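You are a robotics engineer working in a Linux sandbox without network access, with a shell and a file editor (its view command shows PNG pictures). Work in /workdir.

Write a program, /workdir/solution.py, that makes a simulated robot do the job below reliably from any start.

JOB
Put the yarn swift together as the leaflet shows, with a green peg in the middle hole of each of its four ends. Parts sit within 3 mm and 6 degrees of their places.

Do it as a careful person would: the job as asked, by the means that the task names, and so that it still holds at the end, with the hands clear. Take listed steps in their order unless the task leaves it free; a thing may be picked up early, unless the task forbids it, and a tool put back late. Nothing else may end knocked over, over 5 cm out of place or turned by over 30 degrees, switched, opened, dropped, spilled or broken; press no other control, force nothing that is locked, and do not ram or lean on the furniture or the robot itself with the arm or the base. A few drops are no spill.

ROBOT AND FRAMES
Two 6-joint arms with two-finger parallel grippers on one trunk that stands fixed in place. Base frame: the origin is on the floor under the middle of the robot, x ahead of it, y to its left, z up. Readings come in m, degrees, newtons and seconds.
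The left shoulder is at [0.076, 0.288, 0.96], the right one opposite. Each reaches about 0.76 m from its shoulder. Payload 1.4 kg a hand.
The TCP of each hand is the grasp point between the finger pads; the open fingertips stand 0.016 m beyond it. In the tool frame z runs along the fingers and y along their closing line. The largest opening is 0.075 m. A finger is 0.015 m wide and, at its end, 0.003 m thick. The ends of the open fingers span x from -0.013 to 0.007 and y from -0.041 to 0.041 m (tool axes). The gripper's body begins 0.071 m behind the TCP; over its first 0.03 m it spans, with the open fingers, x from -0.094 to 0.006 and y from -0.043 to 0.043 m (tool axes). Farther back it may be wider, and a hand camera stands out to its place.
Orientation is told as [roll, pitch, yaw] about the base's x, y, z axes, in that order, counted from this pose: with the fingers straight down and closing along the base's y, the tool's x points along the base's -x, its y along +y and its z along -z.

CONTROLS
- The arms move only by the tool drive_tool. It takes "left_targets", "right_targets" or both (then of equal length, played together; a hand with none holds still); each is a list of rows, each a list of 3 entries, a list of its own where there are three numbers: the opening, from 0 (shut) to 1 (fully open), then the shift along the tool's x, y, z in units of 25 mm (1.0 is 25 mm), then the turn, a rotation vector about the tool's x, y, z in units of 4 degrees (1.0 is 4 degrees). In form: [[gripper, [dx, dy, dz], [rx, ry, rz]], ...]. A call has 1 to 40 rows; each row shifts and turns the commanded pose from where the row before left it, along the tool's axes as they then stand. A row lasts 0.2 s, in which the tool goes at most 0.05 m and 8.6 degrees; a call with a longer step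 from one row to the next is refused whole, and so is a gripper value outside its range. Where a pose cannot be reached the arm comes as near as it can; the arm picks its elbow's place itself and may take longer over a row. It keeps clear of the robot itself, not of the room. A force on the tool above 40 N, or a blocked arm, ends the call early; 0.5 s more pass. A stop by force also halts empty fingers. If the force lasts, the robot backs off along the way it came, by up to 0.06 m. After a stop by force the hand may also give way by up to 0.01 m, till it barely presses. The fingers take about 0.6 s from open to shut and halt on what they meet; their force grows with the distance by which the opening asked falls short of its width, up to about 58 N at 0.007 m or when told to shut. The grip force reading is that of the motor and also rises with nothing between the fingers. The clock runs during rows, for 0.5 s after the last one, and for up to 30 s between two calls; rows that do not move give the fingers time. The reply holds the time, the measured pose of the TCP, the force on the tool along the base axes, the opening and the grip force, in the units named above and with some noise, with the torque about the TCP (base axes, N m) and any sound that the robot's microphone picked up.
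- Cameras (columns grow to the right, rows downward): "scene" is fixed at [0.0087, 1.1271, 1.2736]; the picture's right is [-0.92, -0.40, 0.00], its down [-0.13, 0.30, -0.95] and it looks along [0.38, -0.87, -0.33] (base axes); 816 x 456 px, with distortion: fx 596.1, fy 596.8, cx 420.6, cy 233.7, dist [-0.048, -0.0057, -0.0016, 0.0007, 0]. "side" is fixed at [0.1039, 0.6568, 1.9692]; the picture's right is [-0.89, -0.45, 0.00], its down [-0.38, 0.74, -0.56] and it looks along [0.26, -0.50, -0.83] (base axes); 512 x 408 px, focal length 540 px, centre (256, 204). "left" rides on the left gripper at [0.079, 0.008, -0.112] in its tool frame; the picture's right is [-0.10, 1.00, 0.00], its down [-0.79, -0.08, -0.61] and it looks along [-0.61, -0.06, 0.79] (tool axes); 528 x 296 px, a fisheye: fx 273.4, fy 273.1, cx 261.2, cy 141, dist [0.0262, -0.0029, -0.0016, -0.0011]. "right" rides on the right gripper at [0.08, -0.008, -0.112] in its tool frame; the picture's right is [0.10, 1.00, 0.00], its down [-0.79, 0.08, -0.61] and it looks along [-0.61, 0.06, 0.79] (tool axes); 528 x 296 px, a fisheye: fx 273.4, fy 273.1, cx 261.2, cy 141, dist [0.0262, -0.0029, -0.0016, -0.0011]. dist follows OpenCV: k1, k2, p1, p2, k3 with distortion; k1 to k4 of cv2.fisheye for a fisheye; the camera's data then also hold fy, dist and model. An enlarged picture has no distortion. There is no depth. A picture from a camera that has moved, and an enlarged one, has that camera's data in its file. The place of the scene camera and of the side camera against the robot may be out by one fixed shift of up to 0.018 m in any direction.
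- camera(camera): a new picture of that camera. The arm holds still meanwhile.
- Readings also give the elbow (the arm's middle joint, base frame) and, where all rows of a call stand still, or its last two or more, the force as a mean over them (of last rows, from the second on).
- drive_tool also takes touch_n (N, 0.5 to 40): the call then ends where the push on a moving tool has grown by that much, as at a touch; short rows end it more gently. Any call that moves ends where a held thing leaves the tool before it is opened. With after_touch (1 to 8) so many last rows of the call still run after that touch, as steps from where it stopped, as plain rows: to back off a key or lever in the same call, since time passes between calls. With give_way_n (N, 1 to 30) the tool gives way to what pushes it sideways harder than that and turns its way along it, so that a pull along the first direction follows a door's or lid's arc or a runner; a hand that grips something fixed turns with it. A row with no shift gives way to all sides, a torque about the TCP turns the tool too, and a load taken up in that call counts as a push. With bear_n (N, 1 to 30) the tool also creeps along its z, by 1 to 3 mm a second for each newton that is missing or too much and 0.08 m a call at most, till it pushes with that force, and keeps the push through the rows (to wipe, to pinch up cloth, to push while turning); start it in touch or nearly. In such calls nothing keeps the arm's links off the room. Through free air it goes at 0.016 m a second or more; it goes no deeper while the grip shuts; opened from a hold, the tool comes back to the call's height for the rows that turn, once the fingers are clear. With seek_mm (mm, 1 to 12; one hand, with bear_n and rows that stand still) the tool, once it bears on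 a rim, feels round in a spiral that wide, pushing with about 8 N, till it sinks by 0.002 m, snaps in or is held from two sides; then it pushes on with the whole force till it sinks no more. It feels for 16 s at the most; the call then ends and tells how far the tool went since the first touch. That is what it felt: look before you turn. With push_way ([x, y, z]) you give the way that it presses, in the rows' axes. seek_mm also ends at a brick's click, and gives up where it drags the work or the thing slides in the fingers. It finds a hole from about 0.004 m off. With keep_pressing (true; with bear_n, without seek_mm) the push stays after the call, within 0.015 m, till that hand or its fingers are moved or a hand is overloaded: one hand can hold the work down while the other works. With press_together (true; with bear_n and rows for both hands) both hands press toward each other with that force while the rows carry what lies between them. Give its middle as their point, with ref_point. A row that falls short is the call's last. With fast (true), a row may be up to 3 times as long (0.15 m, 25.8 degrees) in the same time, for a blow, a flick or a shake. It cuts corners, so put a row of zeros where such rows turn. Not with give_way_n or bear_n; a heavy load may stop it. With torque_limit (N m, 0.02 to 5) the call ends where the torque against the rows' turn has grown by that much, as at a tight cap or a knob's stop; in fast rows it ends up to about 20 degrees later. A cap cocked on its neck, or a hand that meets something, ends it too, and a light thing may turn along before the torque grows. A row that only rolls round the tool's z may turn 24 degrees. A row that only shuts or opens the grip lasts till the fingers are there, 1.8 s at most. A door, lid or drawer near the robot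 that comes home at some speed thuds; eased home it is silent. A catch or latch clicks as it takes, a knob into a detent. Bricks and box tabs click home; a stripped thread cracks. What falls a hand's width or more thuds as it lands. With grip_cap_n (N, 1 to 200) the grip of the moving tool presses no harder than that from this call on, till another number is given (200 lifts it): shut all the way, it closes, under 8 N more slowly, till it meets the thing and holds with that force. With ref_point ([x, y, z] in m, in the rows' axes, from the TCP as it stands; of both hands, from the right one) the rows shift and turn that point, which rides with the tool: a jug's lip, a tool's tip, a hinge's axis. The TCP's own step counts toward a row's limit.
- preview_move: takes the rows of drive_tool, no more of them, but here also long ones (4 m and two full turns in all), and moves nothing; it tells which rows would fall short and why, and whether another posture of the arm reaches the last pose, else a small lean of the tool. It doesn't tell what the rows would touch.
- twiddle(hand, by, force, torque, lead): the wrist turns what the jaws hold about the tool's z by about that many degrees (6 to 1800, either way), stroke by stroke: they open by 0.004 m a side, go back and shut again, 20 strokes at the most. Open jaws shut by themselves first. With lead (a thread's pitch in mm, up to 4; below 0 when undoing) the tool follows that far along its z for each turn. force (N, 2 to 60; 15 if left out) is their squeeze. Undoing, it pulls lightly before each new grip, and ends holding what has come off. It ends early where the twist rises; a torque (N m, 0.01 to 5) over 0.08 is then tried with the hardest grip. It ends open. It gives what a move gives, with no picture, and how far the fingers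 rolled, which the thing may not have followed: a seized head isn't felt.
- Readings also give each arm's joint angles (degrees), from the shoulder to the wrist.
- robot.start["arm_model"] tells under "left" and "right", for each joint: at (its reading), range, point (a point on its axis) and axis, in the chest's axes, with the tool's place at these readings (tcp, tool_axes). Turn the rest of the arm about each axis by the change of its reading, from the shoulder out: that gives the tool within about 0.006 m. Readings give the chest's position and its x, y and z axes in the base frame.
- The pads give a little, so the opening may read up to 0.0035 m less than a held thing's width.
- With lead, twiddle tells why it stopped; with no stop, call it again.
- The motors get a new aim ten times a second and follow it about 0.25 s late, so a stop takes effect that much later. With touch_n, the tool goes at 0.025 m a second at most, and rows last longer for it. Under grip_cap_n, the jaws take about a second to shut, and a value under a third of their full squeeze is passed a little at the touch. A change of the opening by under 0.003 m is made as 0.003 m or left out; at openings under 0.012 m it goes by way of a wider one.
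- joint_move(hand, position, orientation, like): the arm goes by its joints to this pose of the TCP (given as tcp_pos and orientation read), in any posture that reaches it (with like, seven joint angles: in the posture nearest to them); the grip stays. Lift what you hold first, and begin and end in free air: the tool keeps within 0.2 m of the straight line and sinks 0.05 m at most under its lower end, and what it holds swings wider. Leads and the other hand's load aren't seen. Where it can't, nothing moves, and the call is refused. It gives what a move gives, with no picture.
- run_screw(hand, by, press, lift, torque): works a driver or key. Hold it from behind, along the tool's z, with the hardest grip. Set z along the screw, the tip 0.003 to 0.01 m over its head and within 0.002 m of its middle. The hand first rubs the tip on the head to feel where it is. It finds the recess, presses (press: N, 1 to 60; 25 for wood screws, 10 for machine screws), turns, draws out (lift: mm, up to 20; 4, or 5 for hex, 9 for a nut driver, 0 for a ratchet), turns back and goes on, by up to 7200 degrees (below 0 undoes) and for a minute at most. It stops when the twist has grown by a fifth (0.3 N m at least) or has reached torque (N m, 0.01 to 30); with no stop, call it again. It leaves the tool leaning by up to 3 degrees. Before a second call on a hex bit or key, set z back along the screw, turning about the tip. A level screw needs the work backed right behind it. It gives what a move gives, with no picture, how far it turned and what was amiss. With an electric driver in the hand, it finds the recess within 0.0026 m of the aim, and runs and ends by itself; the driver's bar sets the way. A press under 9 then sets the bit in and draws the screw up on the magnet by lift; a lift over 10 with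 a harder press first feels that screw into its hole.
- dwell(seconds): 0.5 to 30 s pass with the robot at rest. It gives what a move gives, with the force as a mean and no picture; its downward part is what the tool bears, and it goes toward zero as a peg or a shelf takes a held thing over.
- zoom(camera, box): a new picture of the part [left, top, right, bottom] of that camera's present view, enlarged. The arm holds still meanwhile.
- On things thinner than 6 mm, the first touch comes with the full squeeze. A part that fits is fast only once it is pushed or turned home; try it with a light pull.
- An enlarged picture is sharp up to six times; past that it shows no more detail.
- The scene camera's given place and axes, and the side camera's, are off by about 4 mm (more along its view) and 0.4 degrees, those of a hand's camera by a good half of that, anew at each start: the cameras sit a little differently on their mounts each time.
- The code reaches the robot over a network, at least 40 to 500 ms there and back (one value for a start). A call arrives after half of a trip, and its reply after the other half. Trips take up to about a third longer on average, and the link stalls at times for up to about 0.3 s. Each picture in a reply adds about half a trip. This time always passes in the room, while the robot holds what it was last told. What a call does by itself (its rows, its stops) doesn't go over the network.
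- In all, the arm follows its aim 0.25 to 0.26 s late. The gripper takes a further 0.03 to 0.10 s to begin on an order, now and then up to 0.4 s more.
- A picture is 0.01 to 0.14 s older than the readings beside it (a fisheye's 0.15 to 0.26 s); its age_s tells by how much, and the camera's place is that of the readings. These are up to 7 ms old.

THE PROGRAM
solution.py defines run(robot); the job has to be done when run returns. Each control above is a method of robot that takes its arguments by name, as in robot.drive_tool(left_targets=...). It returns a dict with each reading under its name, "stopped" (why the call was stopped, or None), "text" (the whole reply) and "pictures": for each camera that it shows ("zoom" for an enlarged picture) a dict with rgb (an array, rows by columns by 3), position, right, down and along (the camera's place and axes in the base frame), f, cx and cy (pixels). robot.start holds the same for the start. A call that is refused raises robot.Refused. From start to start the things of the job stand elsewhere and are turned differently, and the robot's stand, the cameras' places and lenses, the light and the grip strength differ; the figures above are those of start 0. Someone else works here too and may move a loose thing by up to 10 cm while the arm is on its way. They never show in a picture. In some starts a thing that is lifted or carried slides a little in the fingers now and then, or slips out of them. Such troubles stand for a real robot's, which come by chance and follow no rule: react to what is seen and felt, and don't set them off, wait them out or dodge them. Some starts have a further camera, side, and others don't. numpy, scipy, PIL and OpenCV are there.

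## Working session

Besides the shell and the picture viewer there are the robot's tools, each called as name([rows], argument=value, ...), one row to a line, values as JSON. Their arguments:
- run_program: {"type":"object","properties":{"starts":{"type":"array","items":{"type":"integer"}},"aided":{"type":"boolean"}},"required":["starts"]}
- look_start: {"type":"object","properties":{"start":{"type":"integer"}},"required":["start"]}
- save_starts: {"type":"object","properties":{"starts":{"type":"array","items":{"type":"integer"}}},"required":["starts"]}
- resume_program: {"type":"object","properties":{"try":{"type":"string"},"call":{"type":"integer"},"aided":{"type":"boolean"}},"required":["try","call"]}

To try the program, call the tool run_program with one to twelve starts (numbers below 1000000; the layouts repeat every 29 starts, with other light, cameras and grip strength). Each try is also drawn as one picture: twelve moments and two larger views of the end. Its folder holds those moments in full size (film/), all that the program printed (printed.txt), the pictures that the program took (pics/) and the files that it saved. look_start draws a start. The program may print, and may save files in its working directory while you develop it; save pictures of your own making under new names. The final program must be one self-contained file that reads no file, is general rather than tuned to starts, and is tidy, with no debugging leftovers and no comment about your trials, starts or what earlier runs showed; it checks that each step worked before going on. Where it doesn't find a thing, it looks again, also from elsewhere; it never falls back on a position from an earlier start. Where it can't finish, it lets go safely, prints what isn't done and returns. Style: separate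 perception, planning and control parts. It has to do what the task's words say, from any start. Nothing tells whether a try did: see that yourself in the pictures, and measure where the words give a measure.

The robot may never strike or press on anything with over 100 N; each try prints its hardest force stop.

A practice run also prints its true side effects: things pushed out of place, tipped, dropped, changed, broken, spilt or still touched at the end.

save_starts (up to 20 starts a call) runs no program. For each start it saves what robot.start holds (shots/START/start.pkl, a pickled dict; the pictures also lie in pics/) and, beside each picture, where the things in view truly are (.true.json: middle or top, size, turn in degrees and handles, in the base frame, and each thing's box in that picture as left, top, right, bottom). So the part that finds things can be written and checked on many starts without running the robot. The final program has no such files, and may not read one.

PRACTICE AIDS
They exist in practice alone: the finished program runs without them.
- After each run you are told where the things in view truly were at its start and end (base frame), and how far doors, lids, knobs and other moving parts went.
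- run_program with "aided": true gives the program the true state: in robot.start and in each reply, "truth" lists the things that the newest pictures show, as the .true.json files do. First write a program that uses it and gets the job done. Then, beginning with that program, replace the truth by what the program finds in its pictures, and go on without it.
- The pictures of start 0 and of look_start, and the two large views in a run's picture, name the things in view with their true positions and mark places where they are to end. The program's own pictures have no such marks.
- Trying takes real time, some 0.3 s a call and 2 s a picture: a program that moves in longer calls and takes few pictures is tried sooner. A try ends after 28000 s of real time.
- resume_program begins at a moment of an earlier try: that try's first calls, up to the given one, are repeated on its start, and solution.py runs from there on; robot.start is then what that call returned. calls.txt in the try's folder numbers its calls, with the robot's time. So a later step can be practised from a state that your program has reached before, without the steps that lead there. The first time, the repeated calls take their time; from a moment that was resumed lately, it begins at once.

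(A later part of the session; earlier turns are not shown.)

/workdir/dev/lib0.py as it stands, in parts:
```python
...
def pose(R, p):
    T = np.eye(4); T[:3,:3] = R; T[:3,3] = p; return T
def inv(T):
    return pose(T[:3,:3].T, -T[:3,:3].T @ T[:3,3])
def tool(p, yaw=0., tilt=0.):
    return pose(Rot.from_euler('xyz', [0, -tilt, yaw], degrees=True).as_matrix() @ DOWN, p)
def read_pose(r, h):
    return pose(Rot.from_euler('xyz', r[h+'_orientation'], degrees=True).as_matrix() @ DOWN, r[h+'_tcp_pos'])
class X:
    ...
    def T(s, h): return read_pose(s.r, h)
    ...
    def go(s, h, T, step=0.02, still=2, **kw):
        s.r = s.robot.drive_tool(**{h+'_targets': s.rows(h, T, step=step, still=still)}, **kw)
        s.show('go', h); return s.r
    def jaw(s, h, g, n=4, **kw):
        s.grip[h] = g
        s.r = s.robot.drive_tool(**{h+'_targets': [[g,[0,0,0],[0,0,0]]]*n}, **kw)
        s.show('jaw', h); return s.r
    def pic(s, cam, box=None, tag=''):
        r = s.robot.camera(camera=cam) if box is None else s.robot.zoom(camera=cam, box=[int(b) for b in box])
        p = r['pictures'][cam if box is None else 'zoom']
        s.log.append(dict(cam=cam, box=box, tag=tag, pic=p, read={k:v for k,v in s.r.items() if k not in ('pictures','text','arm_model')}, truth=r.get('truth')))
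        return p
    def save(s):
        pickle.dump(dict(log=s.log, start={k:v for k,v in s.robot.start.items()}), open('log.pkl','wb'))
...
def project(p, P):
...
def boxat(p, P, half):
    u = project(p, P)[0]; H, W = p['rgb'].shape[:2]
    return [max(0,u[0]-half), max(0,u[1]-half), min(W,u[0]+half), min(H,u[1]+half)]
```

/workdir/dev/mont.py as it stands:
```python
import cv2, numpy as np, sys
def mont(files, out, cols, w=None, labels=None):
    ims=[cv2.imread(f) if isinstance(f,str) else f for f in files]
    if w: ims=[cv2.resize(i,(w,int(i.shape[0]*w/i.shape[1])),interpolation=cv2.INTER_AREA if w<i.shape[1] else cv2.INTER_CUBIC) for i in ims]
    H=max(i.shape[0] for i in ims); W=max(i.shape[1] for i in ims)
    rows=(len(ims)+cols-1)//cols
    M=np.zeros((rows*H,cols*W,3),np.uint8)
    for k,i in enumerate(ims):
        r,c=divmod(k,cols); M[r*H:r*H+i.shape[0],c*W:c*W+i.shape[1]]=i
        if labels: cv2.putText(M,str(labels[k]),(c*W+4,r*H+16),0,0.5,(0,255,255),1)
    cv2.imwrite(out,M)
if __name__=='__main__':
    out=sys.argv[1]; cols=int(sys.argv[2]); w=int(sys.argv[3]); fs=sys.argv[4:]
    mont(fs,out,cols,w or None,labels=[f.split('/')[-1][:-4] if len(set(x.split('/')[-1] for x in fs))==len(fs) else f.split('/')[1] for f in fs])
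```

View /workdir/dev/m1.png

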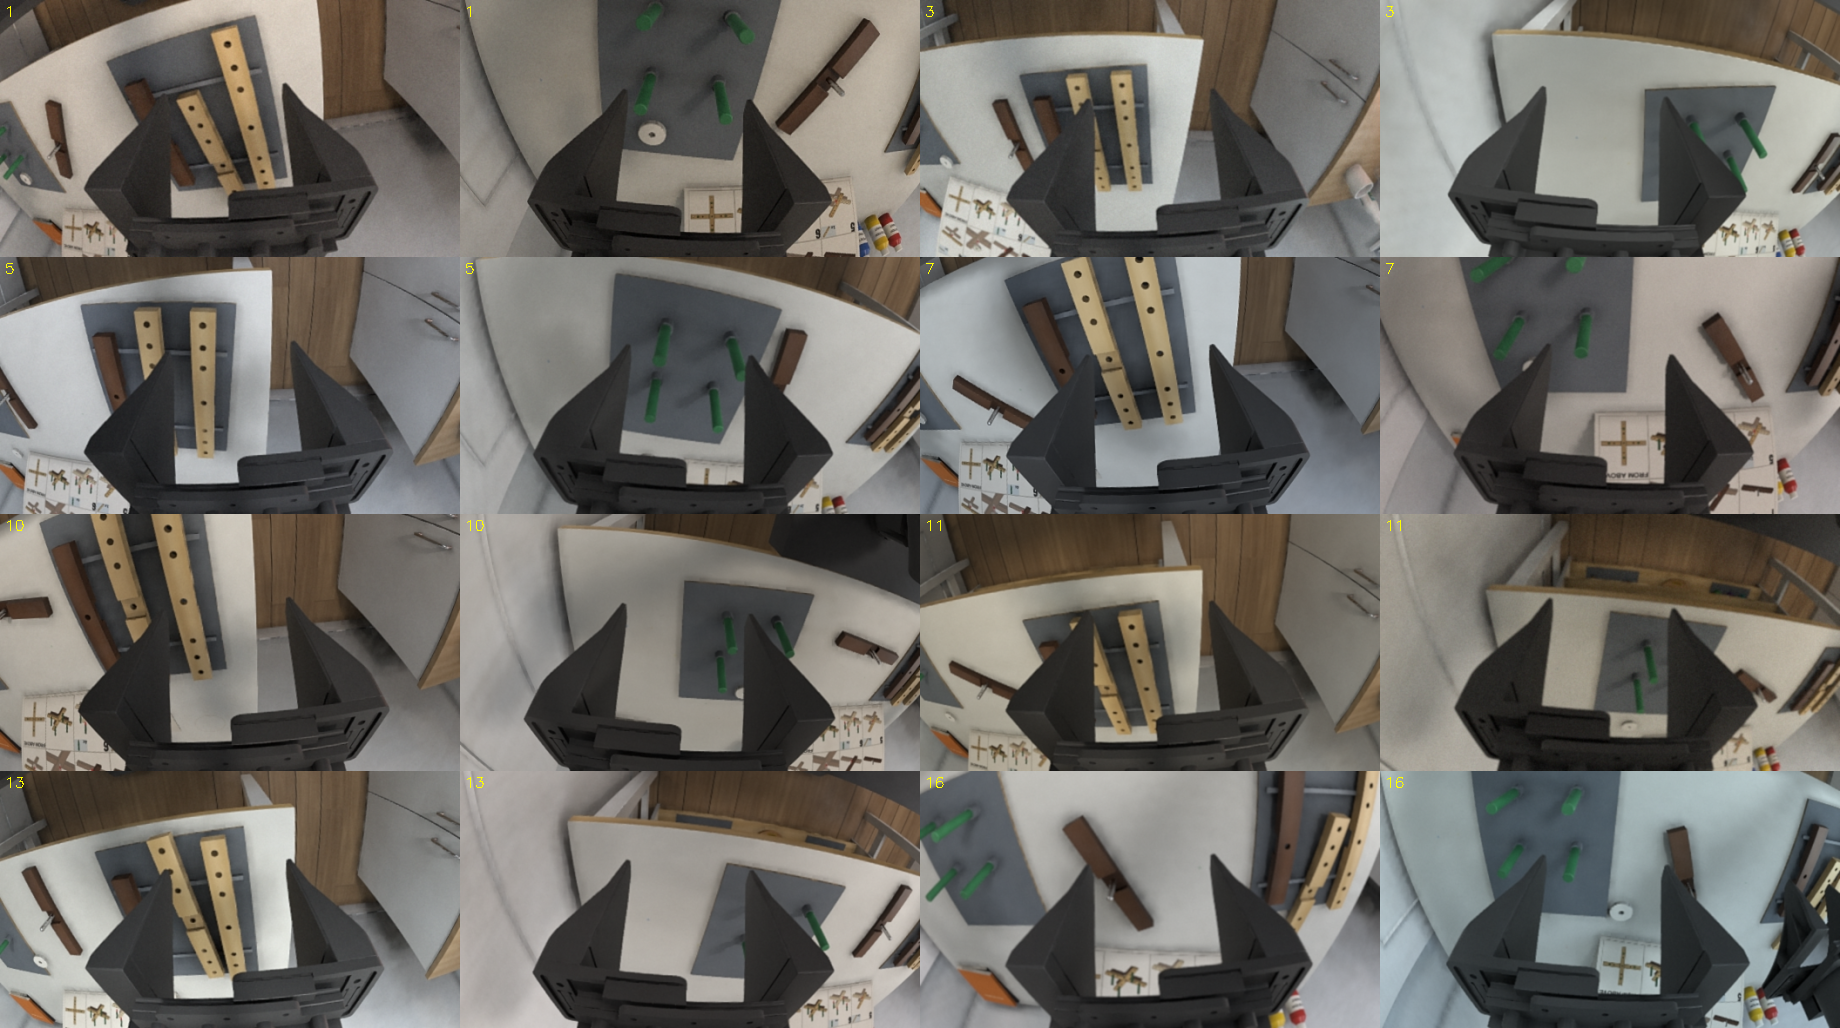

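```bash
cd /workdir; cat > dev/fit0.py <<'EOF'
import sys; sys.path.insert(0,'dev')
from lib0 import *
G = dict(w=0.034, h=0.018, n=0.036, c=0.0015, d=0.009, r0=0.0058, r=0.0058, x1=0.075, x2=0.105, x3=0.135, pin=0.005)
def line(p0,p1,n1,n2,step=0.002):
    p0,p1=np.array(p0,float),np.array(p1,float); L=np.linalg.norm(p1-p0); k=max(1,int(L/step))
    s=((np.arange(k)+.5)/k)[:,None]
    return np.hstack([p0+s*(p1-p0), np.tile(np.r_[(p1-p0)/L,n1,n2,0],(k,1))])
def ring(c,r,up,hole,k=24):
    a=(np.arange(k)+.5)*2*np.pi/k; e=np.c_[np.cos(a),np.sin(a),0*a]
    return np.c_[c+r*e, -e[:,1],e[:,0],0*a, np.tile([0,0,up],(k,1)), -e if hole else e, np.full(k,1. if hole else 0.)]
def bar(L, g, holes, centre=True):
    w,h,n,c=g['w']/2,g['h']/2,g['n']/2,g['c']; f=h-g['d']
    pts=[(-L/2,-h),(L/2,-h),(L/2,h),(n+c,h),(n,h-c),(n,f),(-n,f),(-n,h-c),(-n-c,h),(-L/2,h)]
    pts=np.array([(x,0,z) for x,z in pts]); d=np.roll(pts,-1,0)-pts; N=np.c_[d[:,2],0*d[:,0],-d[:,0]]; N/=np.linalg.norm(N,axis=1)[:,None]
    E=[]
    for i in range(10):
        for s in (-1,1):
            y=np.array([0,s*w,0]); E.append(line(pts[i]+y,pts[(i+1)%10]+y,N[i],[0,s,0]))
        if i not in (5,6): E.append(line(pts[i]-[0,w,0],pts[i]+[0,w,0],N[i-1],N[i]))
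    if centre: E+= [ring(np.array([0,0,f]),g['r0'],1,True), ring(np.array([0,0,-h]),g['r0'],-1,True)]
    for x in holes:
        for s in (-1,1): E+=[ring(np.array([s*x,0,h]),g['r'],1,True), ring(np.array([s*x,0,-h]),g['r'],-1,True)]
    B=[((-L/2,-w,-h),(L/2,w,f)),((-L/2,-w,f),(-n-c,w,h)),((n+c,-w,f),(L/2,w,h)),((-n-c,-w,f),(-n,w,h-c)),((n,-w,f),(n+c,w,h-c))]
    return np.vstack(E), np.array(B)
def hidden(P,eye,B):
    d=eye-P; d=np.where(abs(d)<1e-9,1e-9,d)
    t0=(B[None,:,0]-P[:,None])/d[:,None]; t1=(B[None,:,1]-P[:,None])/d[:,None]
    lo=np.minimum(t0,t1).max(2); hi=np.maximum(t0,t1).min(2)
    return ((hi>np.maximum(lo,0))&(lo<1)).any(1)
def camT(p):
    R=np.array([p['right'],p['down'],p['along']]).T; u,_,v=np.linalg.svd(R); return pose(u@v,p['position'])
def proj(p,C):
    return project(dict(p,position=np.zeros(3),right=[1,0,0],down=[0,1,0],along=[0,0,1]),C)
def twist(x): return pose(Rot.from_rotvec(x[3:]).as_matrix(),x[:3])
def match(p,T,E,B,R,mask=None):
    """T: object in camera"""
    eye=inv(T)[:3,3]; v=eye-E[:,:3]; v/=np.linalg.norm(v,axis=1)[:,None]
    f1=(E[:,6:9]*v).sum(1); f2=(E[:,9:12]*v).sum(1)
    ok=np.where(E[:,12]>0,f1>0.1,(f1>0)|(f2>0))
    ok&=~hidden(E[:,:3]+1e-4*(E[:,6:9]+E[:,9:12]),eye,B)
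    C=E[:,:3]@T[:3,:3].T+T[:3,3]; ok&=C[:,2]>0.03
    idx=np.nonzero(ok)[0]; C=C[idx]; u=proj(p,C); t=proj(p,C+1e-4*E[idx,3:6]@T[:3,:3].T)-u; t/=np.linalg.norm(t,axis=1)[:,None]+1e-12
    n=np.c_[t[:,1],-t[:,0]]; H,W=p['rgb'].shape[:2]
    k=(u[:,0]>R+2)&(u[:,0]<W-R-3)&(u[:,1]>R+2)&(u[:,1]<H-R-3); idx,u,n,t=idx[k],u[k],n[k],t[k]
    s=np.arange(-R-1,R+1.01,0.5); im=cv2.GaussianBlur(p['rgb'].astype(np.float32),(0,0),0.6)
    pr=0
    for o in (-1,0,1):
        q=(u[:,None]+o*t[:,None]+s[None,:,None]*n[:,None]-OFF).astype(np.float32)
        pr=pr+cv2.remap(im,q[...,0],q[...,1],cv2.INTER_LINEAR)/3
    g=np.linalg.norm(pr[:,2:]-pr[:,:-2],axis=2); s=s[1:-1]
    sc=g*np.exp(-0.5*(s/R)**2*2); sc[:,0]=sc[:,-1]=0; sc[:,1:-1]*=(g[:,1:-1]>=g[:,2:])&(g[:,1:-1]>=g[:,:-2]); j=sc.argmax(1).clip(1,len(s)-2); a=np.arange(len(j))
    den=g[a,j-1]-2*g[a,j]+g[a,j+1]; off=s[j]+0.25*(g[a,j-1]-g[a,j+1])/np.where(den<-1e-6,den,-1e9)
    k=sc[a,j]>4
    sil=(f1*f2<0)|(E[:,12]>0)
    k&=sil[idx]|(np.minimum(f1,f2)[idx]>0.35)
    return idx[k],(u+off[:,None]*n)[k],n[k]
OFF=0.5
from scipy.optimize import least_squares
def solve(p,T,E,idx,q,n,sig=1.):
    def res(x):
        M=T@twist(x); return ((proj(p,E[idx,:3]@M[:3,:3].T+M[:3,3])-q)*n).sum(1)
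    r=least_squares(lambda x: np.r_[res(x),x*[50,50,50,10,10,10]],np.zeros(6),loss='cauchy',f_scale=sig,x_scale=[1,1,1,10,10,10]); return T@twist(r.x),res(r.x)
def draw(p,T,E,idx,im=None,S=2,res=None):
    if im is None: im=cv2.resize(p['rgb'][...,::-1],None,fx=S,fy=S,interpolation=cv2.INTER_CUBIC)
    for k,u in enumerate(proj(p,E[idx,:3]@T[:3,:3].T+T[:3,3])):
        cv2.circle(im,tuple(((u-OFF+0.5)*S-0.5).round().astype(int)),1,(0,255,0) if res is None or abs(res[k])<0.7 else (0,0,255),-1)
    return im
def objT(t):
    return pose(Rot.from_euler('xz',[180 if t['tilt']>90 else 0,t['yaw']],degrees=True).as_matrix(),t['centre'])
EOF
cat > dev/t1.py <<'EOF'
from fit0 import *
D=pickle.load(open('runs/005_start0/log.pkl','rb')); log=D['log']; tr=D['start']['truth']
for i,l in enumerate(log): print(i,l['cam'],l['box'] and np.round(l['box']),end='; ')
arms=[t for t in tr if t['name']=='swift arm']; foot=[t for t in tr if 'foot' in t['name']][0]
EA,BA=bar(0.32,G,[G['x1'],G['x2'],G['x3']]); EF,BF=bar(0.24,G,[])
E=[];B=[]
W0=objT(arms[0])
def moved(E,B,M):
    E=E.copy(); E[:,:3]=E[:,:3]@M[:3,:3].T+M[:3,3]
    for k in (3,6,9): E[:,k:k+3]=E[:,k:k+3]@M[:3,:3].T
    B=B@M[:3,:3].T+M[:3,3]; return E,np.sort(B,1)
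flip=np.diag([1,-1,-1.])
parts=[(EA,BA),moved(EA,BA,pose(flip,[0,0.08,0])),moved(EF,BF,pose(flip,[0,-0.08,0]))]
E=np.vstack([a for a,b in parts]);B=np.vstack([b for a,b in parts])
ims=[]
for i in (3,0,13,14,15,16):
    p=log[i]['pic']; T=inv(camT(p))@W0
    if i>3: T=corr@T
    for R in (16,16,12,8,6,4,3,2,2):
        idx,q,n=match(p,T,E,B,R); T,res=solve(p,T,E,idx,q,n,max(0.4,R/5))
    corr=T@inv(W0)@camT(p)
    Ct=W0@inv(T); Tt=read_pose(log[i]['read'],'left'); X_=inv(Tt)@camT(p); Ttrue=Ct@inv(X_)
    print(i,'dpos',(Ttrue[:3,3]-Tt[:3,3])*1000,'drot',np.degrees(Rot.from_matrix(Ttrue[:3,:3]@Tt[:3,:3].T).as_rotvec()),np.median(abs(res)),len(res))
    ims.append(draw(p,T,E,idx,res=res))
from mont import mont
mont([ims[0],ims[5]],'dev/m1.png',2)
EOF
cd /workdir; PYTHONPATH=dev python3 dev/t1.py
```

```text
Traceback (most recent call last):
  File "/workdir/dev/t1.py", line 1, in <module>
    from fit0 import *
  File "/workdir/dev/fit0.py", line 2, in <module>
    from lib0 import *
  File "/workdir/dev/lib0.py", line 2, in <module>
    import numpy as np, cv2
ModuleNotFoundError: No module named 'cv2'
```

View /workdir/dev/m1.png

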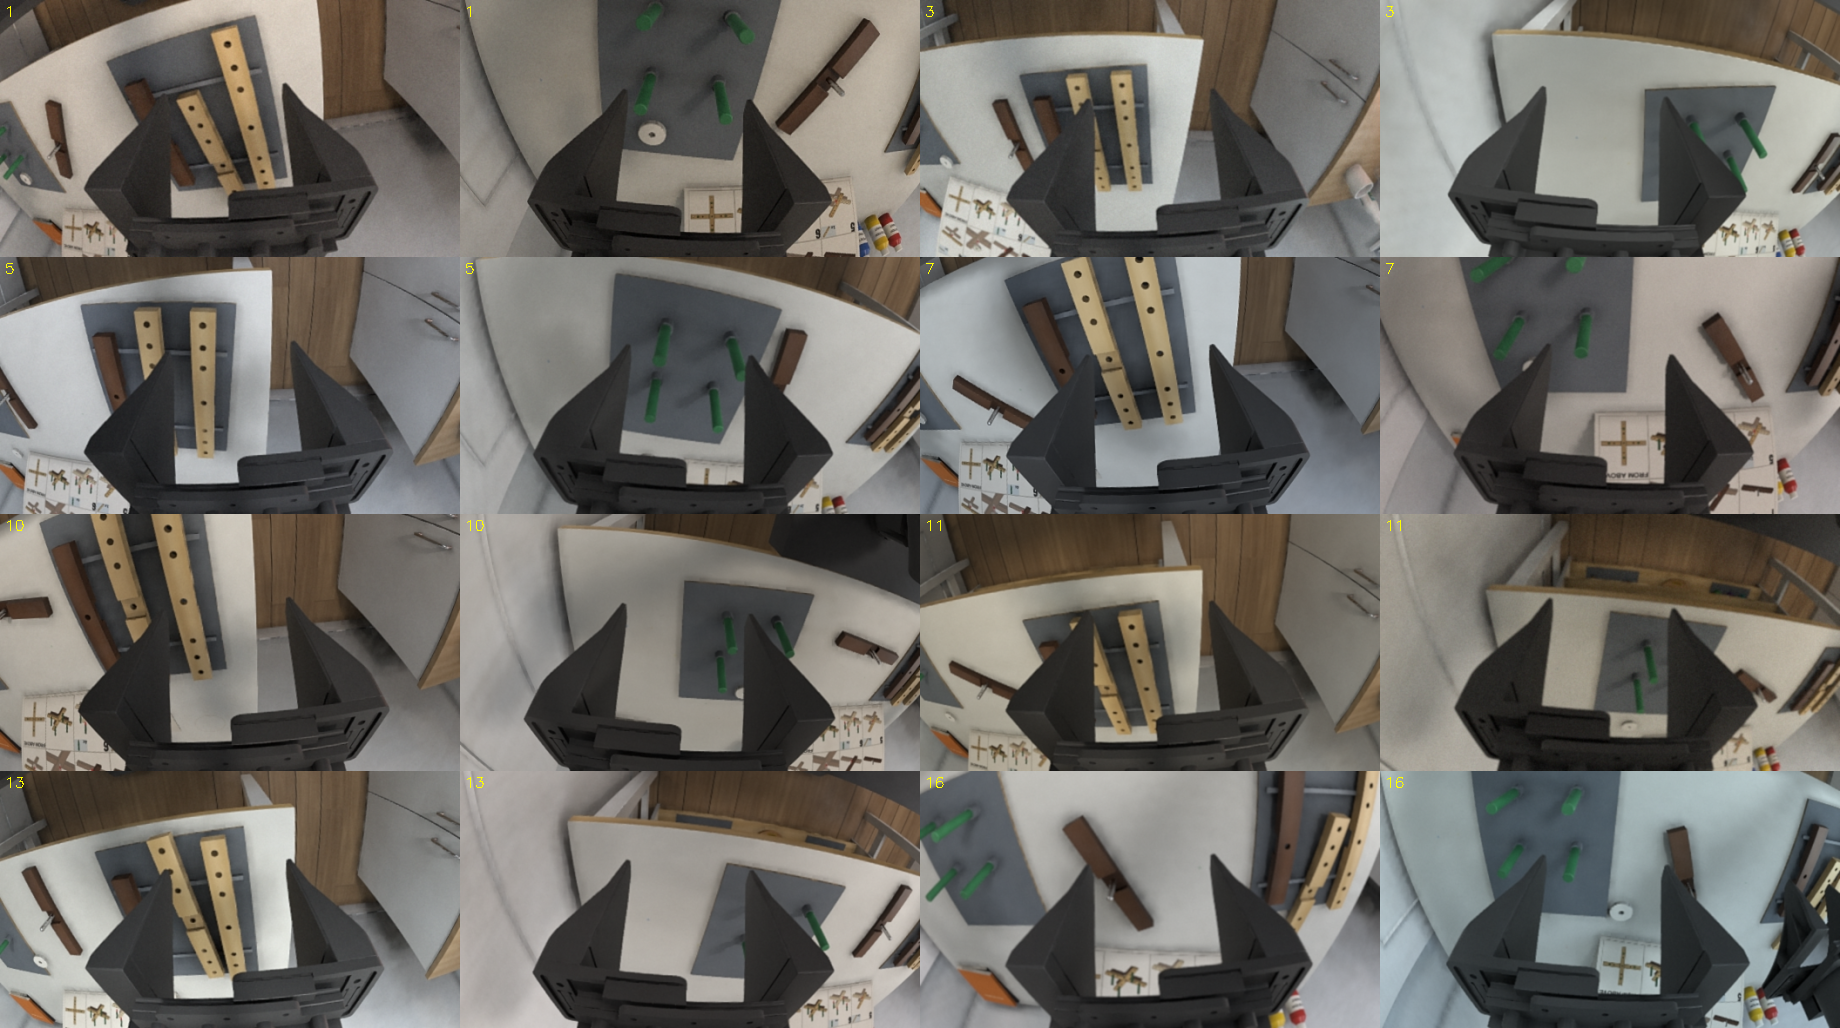

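```bash
cd /workdir; python3 dev/t1.py
```

```text
0 left None; 1 right None; 2 left [  0   0 528 296]; 3 left [116   0 412 296]; 4 side [145. 273. 213. 341.]; 5 side [121. 298. 189. 366.]; 6 side [169. 250. 237. 318.]; 7 side [205. 185. 273. 253.]; 8 side [202.  98. 270. 166.]; 9 scene [386. 228. 462. 304.]; 10 scene [314.  27. 574. 287.]; 11 left None; 12 left [150 176 380 296]; 13 left None; 14 left None; 15 left None; 16 left [200  60 330 190]; 17 left None; 18 left [100   0 400 230]; 3 dpos [ 0.0982 -1.5893 -2.833 ] drot [ 0.2712  1.6958 -2.0043] 0.13336683871282298 1250
0 dpos [ 0.1941  1.8076 -2.6754] drot [-0.3833  1.7303 -2.0273] 0.26170925342846796 1275
13 dpos [ 0.4283 -0.5194 -5.9758] drot [ 0.5027  1.8729 -1.8295] 0.23282313933817056 946
14 dpos [ 1.4122 -2.4749 -5.6407] drot [ 0.7046  2.0107 -1.7848] 0.17900495816401824 802
15 dpos [ 4.2672 -3.0811 -8.0741] drot [-0.4493  2.0367 -1.725 ] 0.3249622404543472 706
16 dpos [ 1.587  -2.6489 -5.6072] drot [ 0.8528  2.048  -1.8404] 0.07206651859917337 215
```

View /workdir/dev/m1.png

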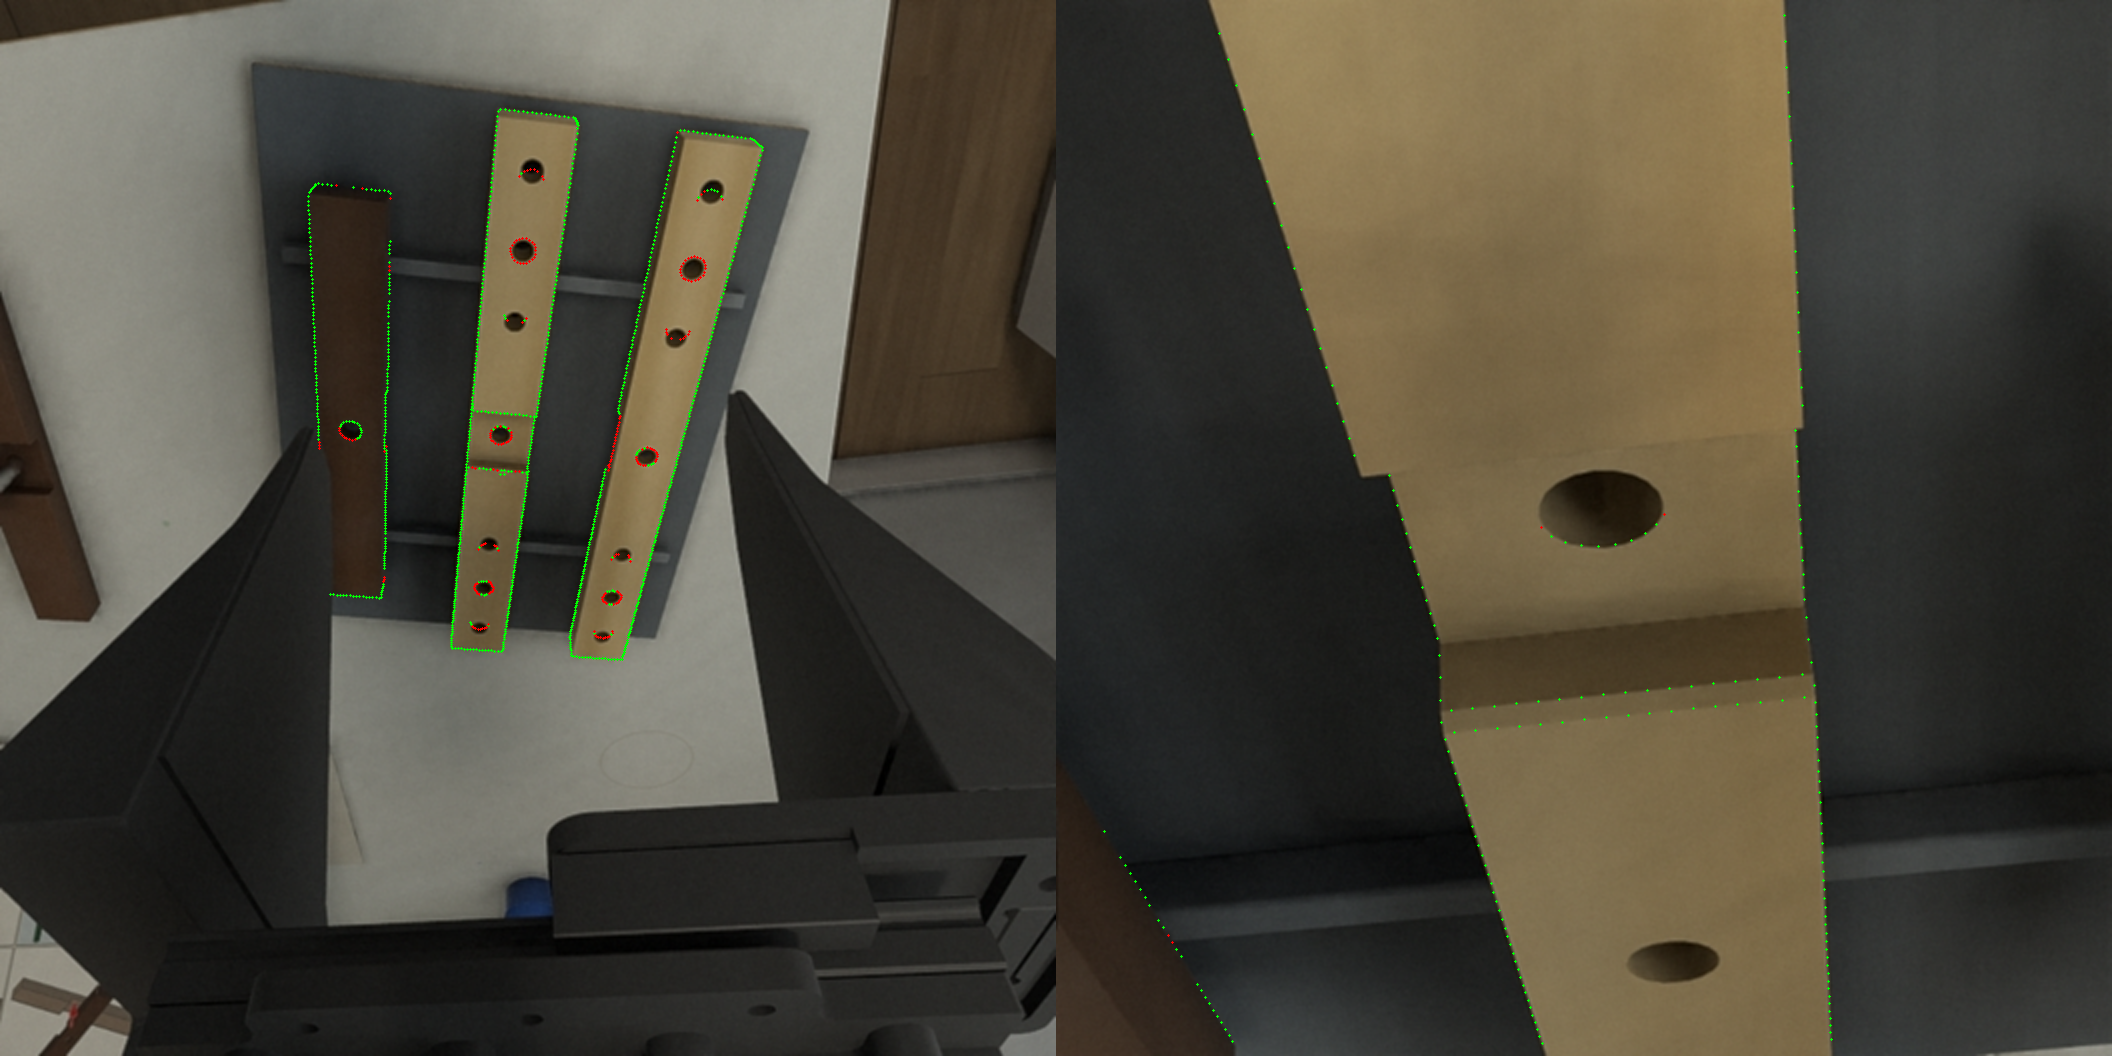

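```bash
cd /workdir; cat > dev/t2.py <<'EOF'
from fit0 import *
import fit0
D=pickle.load(open('runs/005_start0/log.pkl','rb')); log=D['log']; tr=D['start']['truth']
arms=[t for t in tr if t['name']=='swift arm']
G.update(x1=0.07,x3=0.14,r=0.005,r0=0.0054)
W0=objT(arms[0])
def moved(E,B,M):
    E=E.copy(); E[:,:3]=E[:,:3]@M[:3,:3].T+M[:3,3]
    for k in (3,6,9): E[:,k:k+3]=E[:,k:k+3]@M[:3,:3].T
    B=B@M[:3,:3].T+M[:3,3]; return E,np.sort(B,1)
flip=np.diag([1,-1,-1.])
def mk(G):
    EA,BA=bar(0.32,G,[G['x1'],G['x2'],G['x3']]); EF,BF=bar(0.24,G,[])
    parts=[(EA,BA),moved(EA,BA,pose(flip,[0,0.08,0])),moved(EF,BF,pose(flip,[0,-0.08,0]))]
    return np.vstack([a for a,b in parts]),np.vstack([b for a,b in parts])
G.update(n=0.0361,c=0.0014)
E,B=mk(G)
obs=[]
for i in (3,13,14,16,4):
    p=log[i]['pic']; T=inv(camT(p))@W0
    if i>4: T=corr@T
    if i==4:
        u=proj(p,T[:3,3][None])[0]; T[:2,3]+=(np.array([263,176])-u)/p['f']*T[2,3]
    for R in (16,16,12,8,6,4,3,2,2):
        idx,q,n=match(p,T,E,B,R); T,res=solve(p,T,E,idx,q,n,max(0.4,R/5))
    corr=T@inv(W0)@camT(p); obs.append((p,T,idx,q,n)); print(i,np.median(abs(res)),len(res))
# sensitivities by finite differences
keys=['n','c','d','r0','r','x1','x2','x3','w']
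dE={}
for k in keys:
    g=dict(G); g[k]+=1e-6; E2,_=mk(g)
    if len(E2)!=len(E): g[k]-=2e-6; E2,_=mk(g); dE[k]=-(E2[:,:3]-E[:,:3])/1e-6
    else: dE[k]=(E2[:,:3]-E[:,:3])/1e-6
for use in ([0,3],[0,4],[0,3,4],[0,1,2,3,4]):
    def res(x):
        P=E[:,:3]+sum(dE[k]*x[j] for j,k in enumerate(keys)); out=[x*50]
        for m,o in enumerate(use):
            p,T,idx,q,n=obs[o]; M=T@twist(x[9+6*m:15+6*m]); out.append(((proj(p,P[idx]@M[:3,:3].T+M[:3,3])-q)*n).sum(1))
        return np.concatenate(out)
    r=least_squares(res,np.zeros(9+6*len(use)),loss='cauchy',f_scale=0.4)
    print(use,{k:round((G[k]+r.x[j])*1000,2) for j,k in enumerate(keys)})
EOF
sed -i 's/k=max(1,int(L\/step))/k=max(1,int(L\/step+0.37))/' dev/fit0.py; python3 dev/t2.py
cat > dev/e2.py <<'EOF'
def run(robot):
    x = X(robot); S = robot.start['pictures']
    x.go('left', tool([0.28,0.36,1.0], 0, 0))
    h='right'
    x.go(h, tool([0.30,-0.35,1.0], 0, 0)); x.pic(h,[116,0,412,296])
    x.go(h, tool([0.40,-0.10,0.93], 30, 15))
    x.go(h, tool([0.47,-0.02,0.84], 35, 15)); p=x.pic(h,[116,0,412,296]); x.pic(h,[200,90,320,210])
    x.go(h, tool([0.47,-0.02,0.84], 70, 15)); p=x.pic(h,[116,0,412,296]); x.pic(h,[200,60,320,180])
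    x.go(h, tool([0.47,-0.10,0.95], 35, 15))
    x.go(h, tool([0.60,-0.287,0.93], 0, 30))
    x.go(h, tool([0.64,-0.287,0.81], 0, 35)); x.pic(h,[116,0,412,296]); x.pic(h,[210,30,310,130])
    x.go(h, tool([0.60,-0.287,0.95], 0, 30))
    x.go(h, tool([0.40,-0.324,0.95], 0, 20))
    x.go(h, tool([0.40,-0.324,0.87], 0, 20)); x.pic(h,[116,0,412,296])
    x.go(h, tool([0.411,-0.324,0.828], 0, 20)); x.pic(h,[116,0,412,296])
    x.jaw(h,0,grip_cap_n=30); x.pic(h,[116,0,412,296])
    T=x.T(h); T[2,3]+=0.04; x.go(h,T,step=0.005); x.pic(h,[116,0,412,296]); x.pic(h,[200,0,320,120]); x.pic(h)
    x.pic('scene', boxat(S['scene'], [0.411,-0.324,0.80], 38)); x.pic('side', boxat(S['side'], [0.411,-0.324,0.80], 34))
    x.save()
EOF
cat dev/lib0.py dev/e2.py > solution.py
```

```text
3 0.13852368588862718 1370
13 0.21745388041487715 999
14 0.1831695283877261 855
16 0.1415498145960927 245
4 0.06402661552612739 553
[0, 3] {'n': np.float64(34.66), 'c': np.float64(1.5), 'd': np.float64(9.01), 'r0': np.float64(5.23), 'r': np.float64(4.82), 'x1': np.float64(69.91), 'x2': np.float64(104.92), 'x3': np.float64(139.91), 'w': np.float64(34.05)}
[0, 4] {'n': np.float64(34.62), 'c': np.float64(1.51), 'd': np.float64(9.15), 'r0': np.float64(5.26), 'r': np.float64(4.97), 'x1': np.float64(70.0), 'x2': np.float64(104.98), 'x3': np.float64(139.94), 'w': np.float64(34.1)}
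[0, 3, 4] {'n': np.float64(34.6), 'c': np.float64(1.49), 'd': np.float64(9.07), 'r0': np.float64(5.27), 'r': np.float64(5.0), 'x1': np.float64(69.92), 'x2': np.float64(104.92), 'x3': np.float64(139.91), 'w': np.float64(34.04)}
[0, 1, 2, 3, 4] {'n': np.float64(34.63), 'c': np.float64(1.49), 'd': np.float64(9.05), 'r0': np.float64(5.22), 'r': np.float64(4.89), 'x1': np.float64(69.92), 'x2': np.float64(104.94), 'x3': np.float64(139.92), 'w': np.float64(34.07)}
```

run_program(starts=[0], aided=true)

```text
start 0: the program ran to its end; ended at 45 s after 29 calls; force stops 0; side effects: swift peg is still touched; picture: runs/006_start0/film.png
truly, at the start (base frame, m): swift base middle [0.494, -0.008, 0.77], turned -12.0 degrees; dark cross foot middle [0.486, 0.196, 0.763], turned -14.0 degrees; bearing disc middle [0.653, -0.287, 0.752], turned -36.0 degrees; swift arm middle [0.505, 0.273, 0.763], turned -14.0 degrees; swift arm middle [0.524, 0.351, 0.763], turned -14.0 degrees; green yarn peg middle [0.411, -0.324, 0.798], turned -84.0 degrees; green yarn peg middle [0.421, -0.423, 0.798], turned -84.0 degrees; green yarn peg middle [0.51, -0.313, 0.798], turned -84.0 degrees; green yarn peg middle [0.521, -0.412, 0.798], turned -84.0 degrees; closet door middle [0.377, -0.766, 1.056], slid to 0.88 (shut 0.0, open 0.88); swift bar board middle [0.505, 0.273, 0.747], turned -104.0 degrees; swift peg board middle [0.516, -0.373, 0.752], turned -84.0 degrees
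truly, at the end (base frame, m): swift base middle [0.494, -0.008, 0.77], turned -12.0 degrees; dark cross foot middle [0.486, 0.196, 0.763], turned -14.0 degrees; bearing disc middle [0.653, -0.287, 0.752], turned -36.0 degrees; swift arm middle [0.505, 0.273, 0.763], turned -14.0 degrees; swift arm middle [0.524, 0.351, 0.763], turned -14.0 degrees; green yarn peg middle [0.409, -0.324, 0.835], turned -83.0 degrees; green yarn peg middle [0.421, -0.423, 0.798], turned -84.0 degrees; green yarn peg middle [0.51, -0.313, 0.798], turned -84.0 degrees; green yarn peg middle [0.521, -0.413, 0.798], turned -84.0 degrees; swift peg board middle [0.516, -0.373, 0.752], turned -84.0 degrees; swift bar board middle [0.505, 0.273, 0.747], turned -104.0 degrees
truly, parts that move: closet door slides from 0 (shut) to 880 (open) mm: 880 at the start, 880 to 880 on the way, 880 at the end
go t 4.0 None [0.2799, 0.3613, 0.9998] [0.1, 0.0, -0.1] F [-0.2, -1.3, 0.3] w 0.0751 0.2 [-13.0, -0.2, 0.0, 100.3, 79.9, 90.1, -13.1]
go t 6.9 None [0.2998, -0.3503, 0.9994] [0.0, -0.2, 0.0] F [-1.3, -0.2, -1.5] w 0.0751 0.1 [-10.1, 3.4, 0.0, 96.7, 79.7, 89.9, -10.1]
go t 11.0 None [0.3997, -0.1012, 0.9322] [0.0, -14.8, 29.8] F [-1.1, -0.1, -0.8] w 0.0751 0.0 [30.3, 23.2, 0.0, 86.7, 55.4, 90.1, 0.5]
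go t 13.7 None [0.4691, -0.02, 0.8403] [-0.1, -15.2, 34.8] F [-2.5, -2.7, 1.0] w 0.0751 0.0 [34.4, 51.4, 0.0, 61.7, 51.7, 90.0, -0.3]
go t 16.9 None [0.4712, -0.0186, 0.8396] [0.1, -15.0, 70.4] F [-1.6, -0.9, -0.3] w 0.0751 0.0 [34.3, 53.6, 0.0, 57.7, 56.6, 81.1, -35.1]
go t 20.1 None [0.4703, -0.0976, 0.9455] [0.5, -14.7, 35.1] F [-2.3, -0.8, -0.8] w 0.0751 0.0 [26.1, 39.6, 0.0, 58.3, 67.6, 87.2, -8.7]
go t 23.6 None [0.5977, -0.2882, 0.9358] [-0.6, -30.4, 0.2] F [-1.5, -0.9, -0.3] w 0.0751 0.1 [1.5, 43.8, 0.0, 56.6, 49.2, 91.2, 1.1]
go t 26.1 None [0.6423, -0.2865, 0.8103] [0.2, -35.1, -0.2] F [0.1, -0.9, 0.7] w 0.0751 0.1 [1.4, 56.1, 0.0, 64.9, 23.8, 90.7, 1.3]
go t 29.3 None [0.5999, -0.2876, 0.9436] [0.3, -29.3, 0.0] F [-0.1, -0.2, -0.2] w 0.0751 0.0 [1.3, 46.2, 0.0, 50.3, 54.1, 90.4, 1.2]
go t 32.5 None [0.4003, -0.3254, 0.953] [-0.1, -20.7, -0.4] F [0.5, 0.6, 0.1] w 0.0751 0.0 [-4.4, 5.9, 0.0, 104.5, 48.9, 88.7, -3.8]
go t 34.6 None [0.3992, -0.3242, 0.8704] [-0.1, -19.7, 0.2] F [-0.4, 0.2, 0.5] w 0.0751 0.1 [-4.2, 11.4, 0.0, 117.5, 31.4, 88.6, -4.1]
go t 36.6 None [0.4112, -0.3238, 0.8293] [-0.1, -20.2, 0.3] F [-1.2, 0.0, 1.0] w 0.0751 0.1 [-4.0, 18.0, 0.0, 119.8, 22.1, 88.6, -4.1]
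jaw t 40.7 None [0.4104, -0.3231, 0.8279] [0.2, -20.0, 0.1] F [-1.1, 0.3, 0.2] w 0.0149 28.7 [-4.1, 18.1, 0.0, 120.0, 21.9, 88.4, -3.9]
go t 43.9 None [0.4096, -0.3228, 0.8646] [0.3, -19.6, 0.2] F [-0.3, 0.1, -0.7] w 0.0149 27.8 [-4.0, 14.1, 0.0, 115.6, 30.8, 88.3, -4.0]
```

```bash
cd /workdir; d=$(ls -d runs/* | tail -1); python3 dev/mont.py dev/m1.png 4 480 $(ls $d/pics/*zoom.png | tail -n +2)
```

```text
(no output)
```

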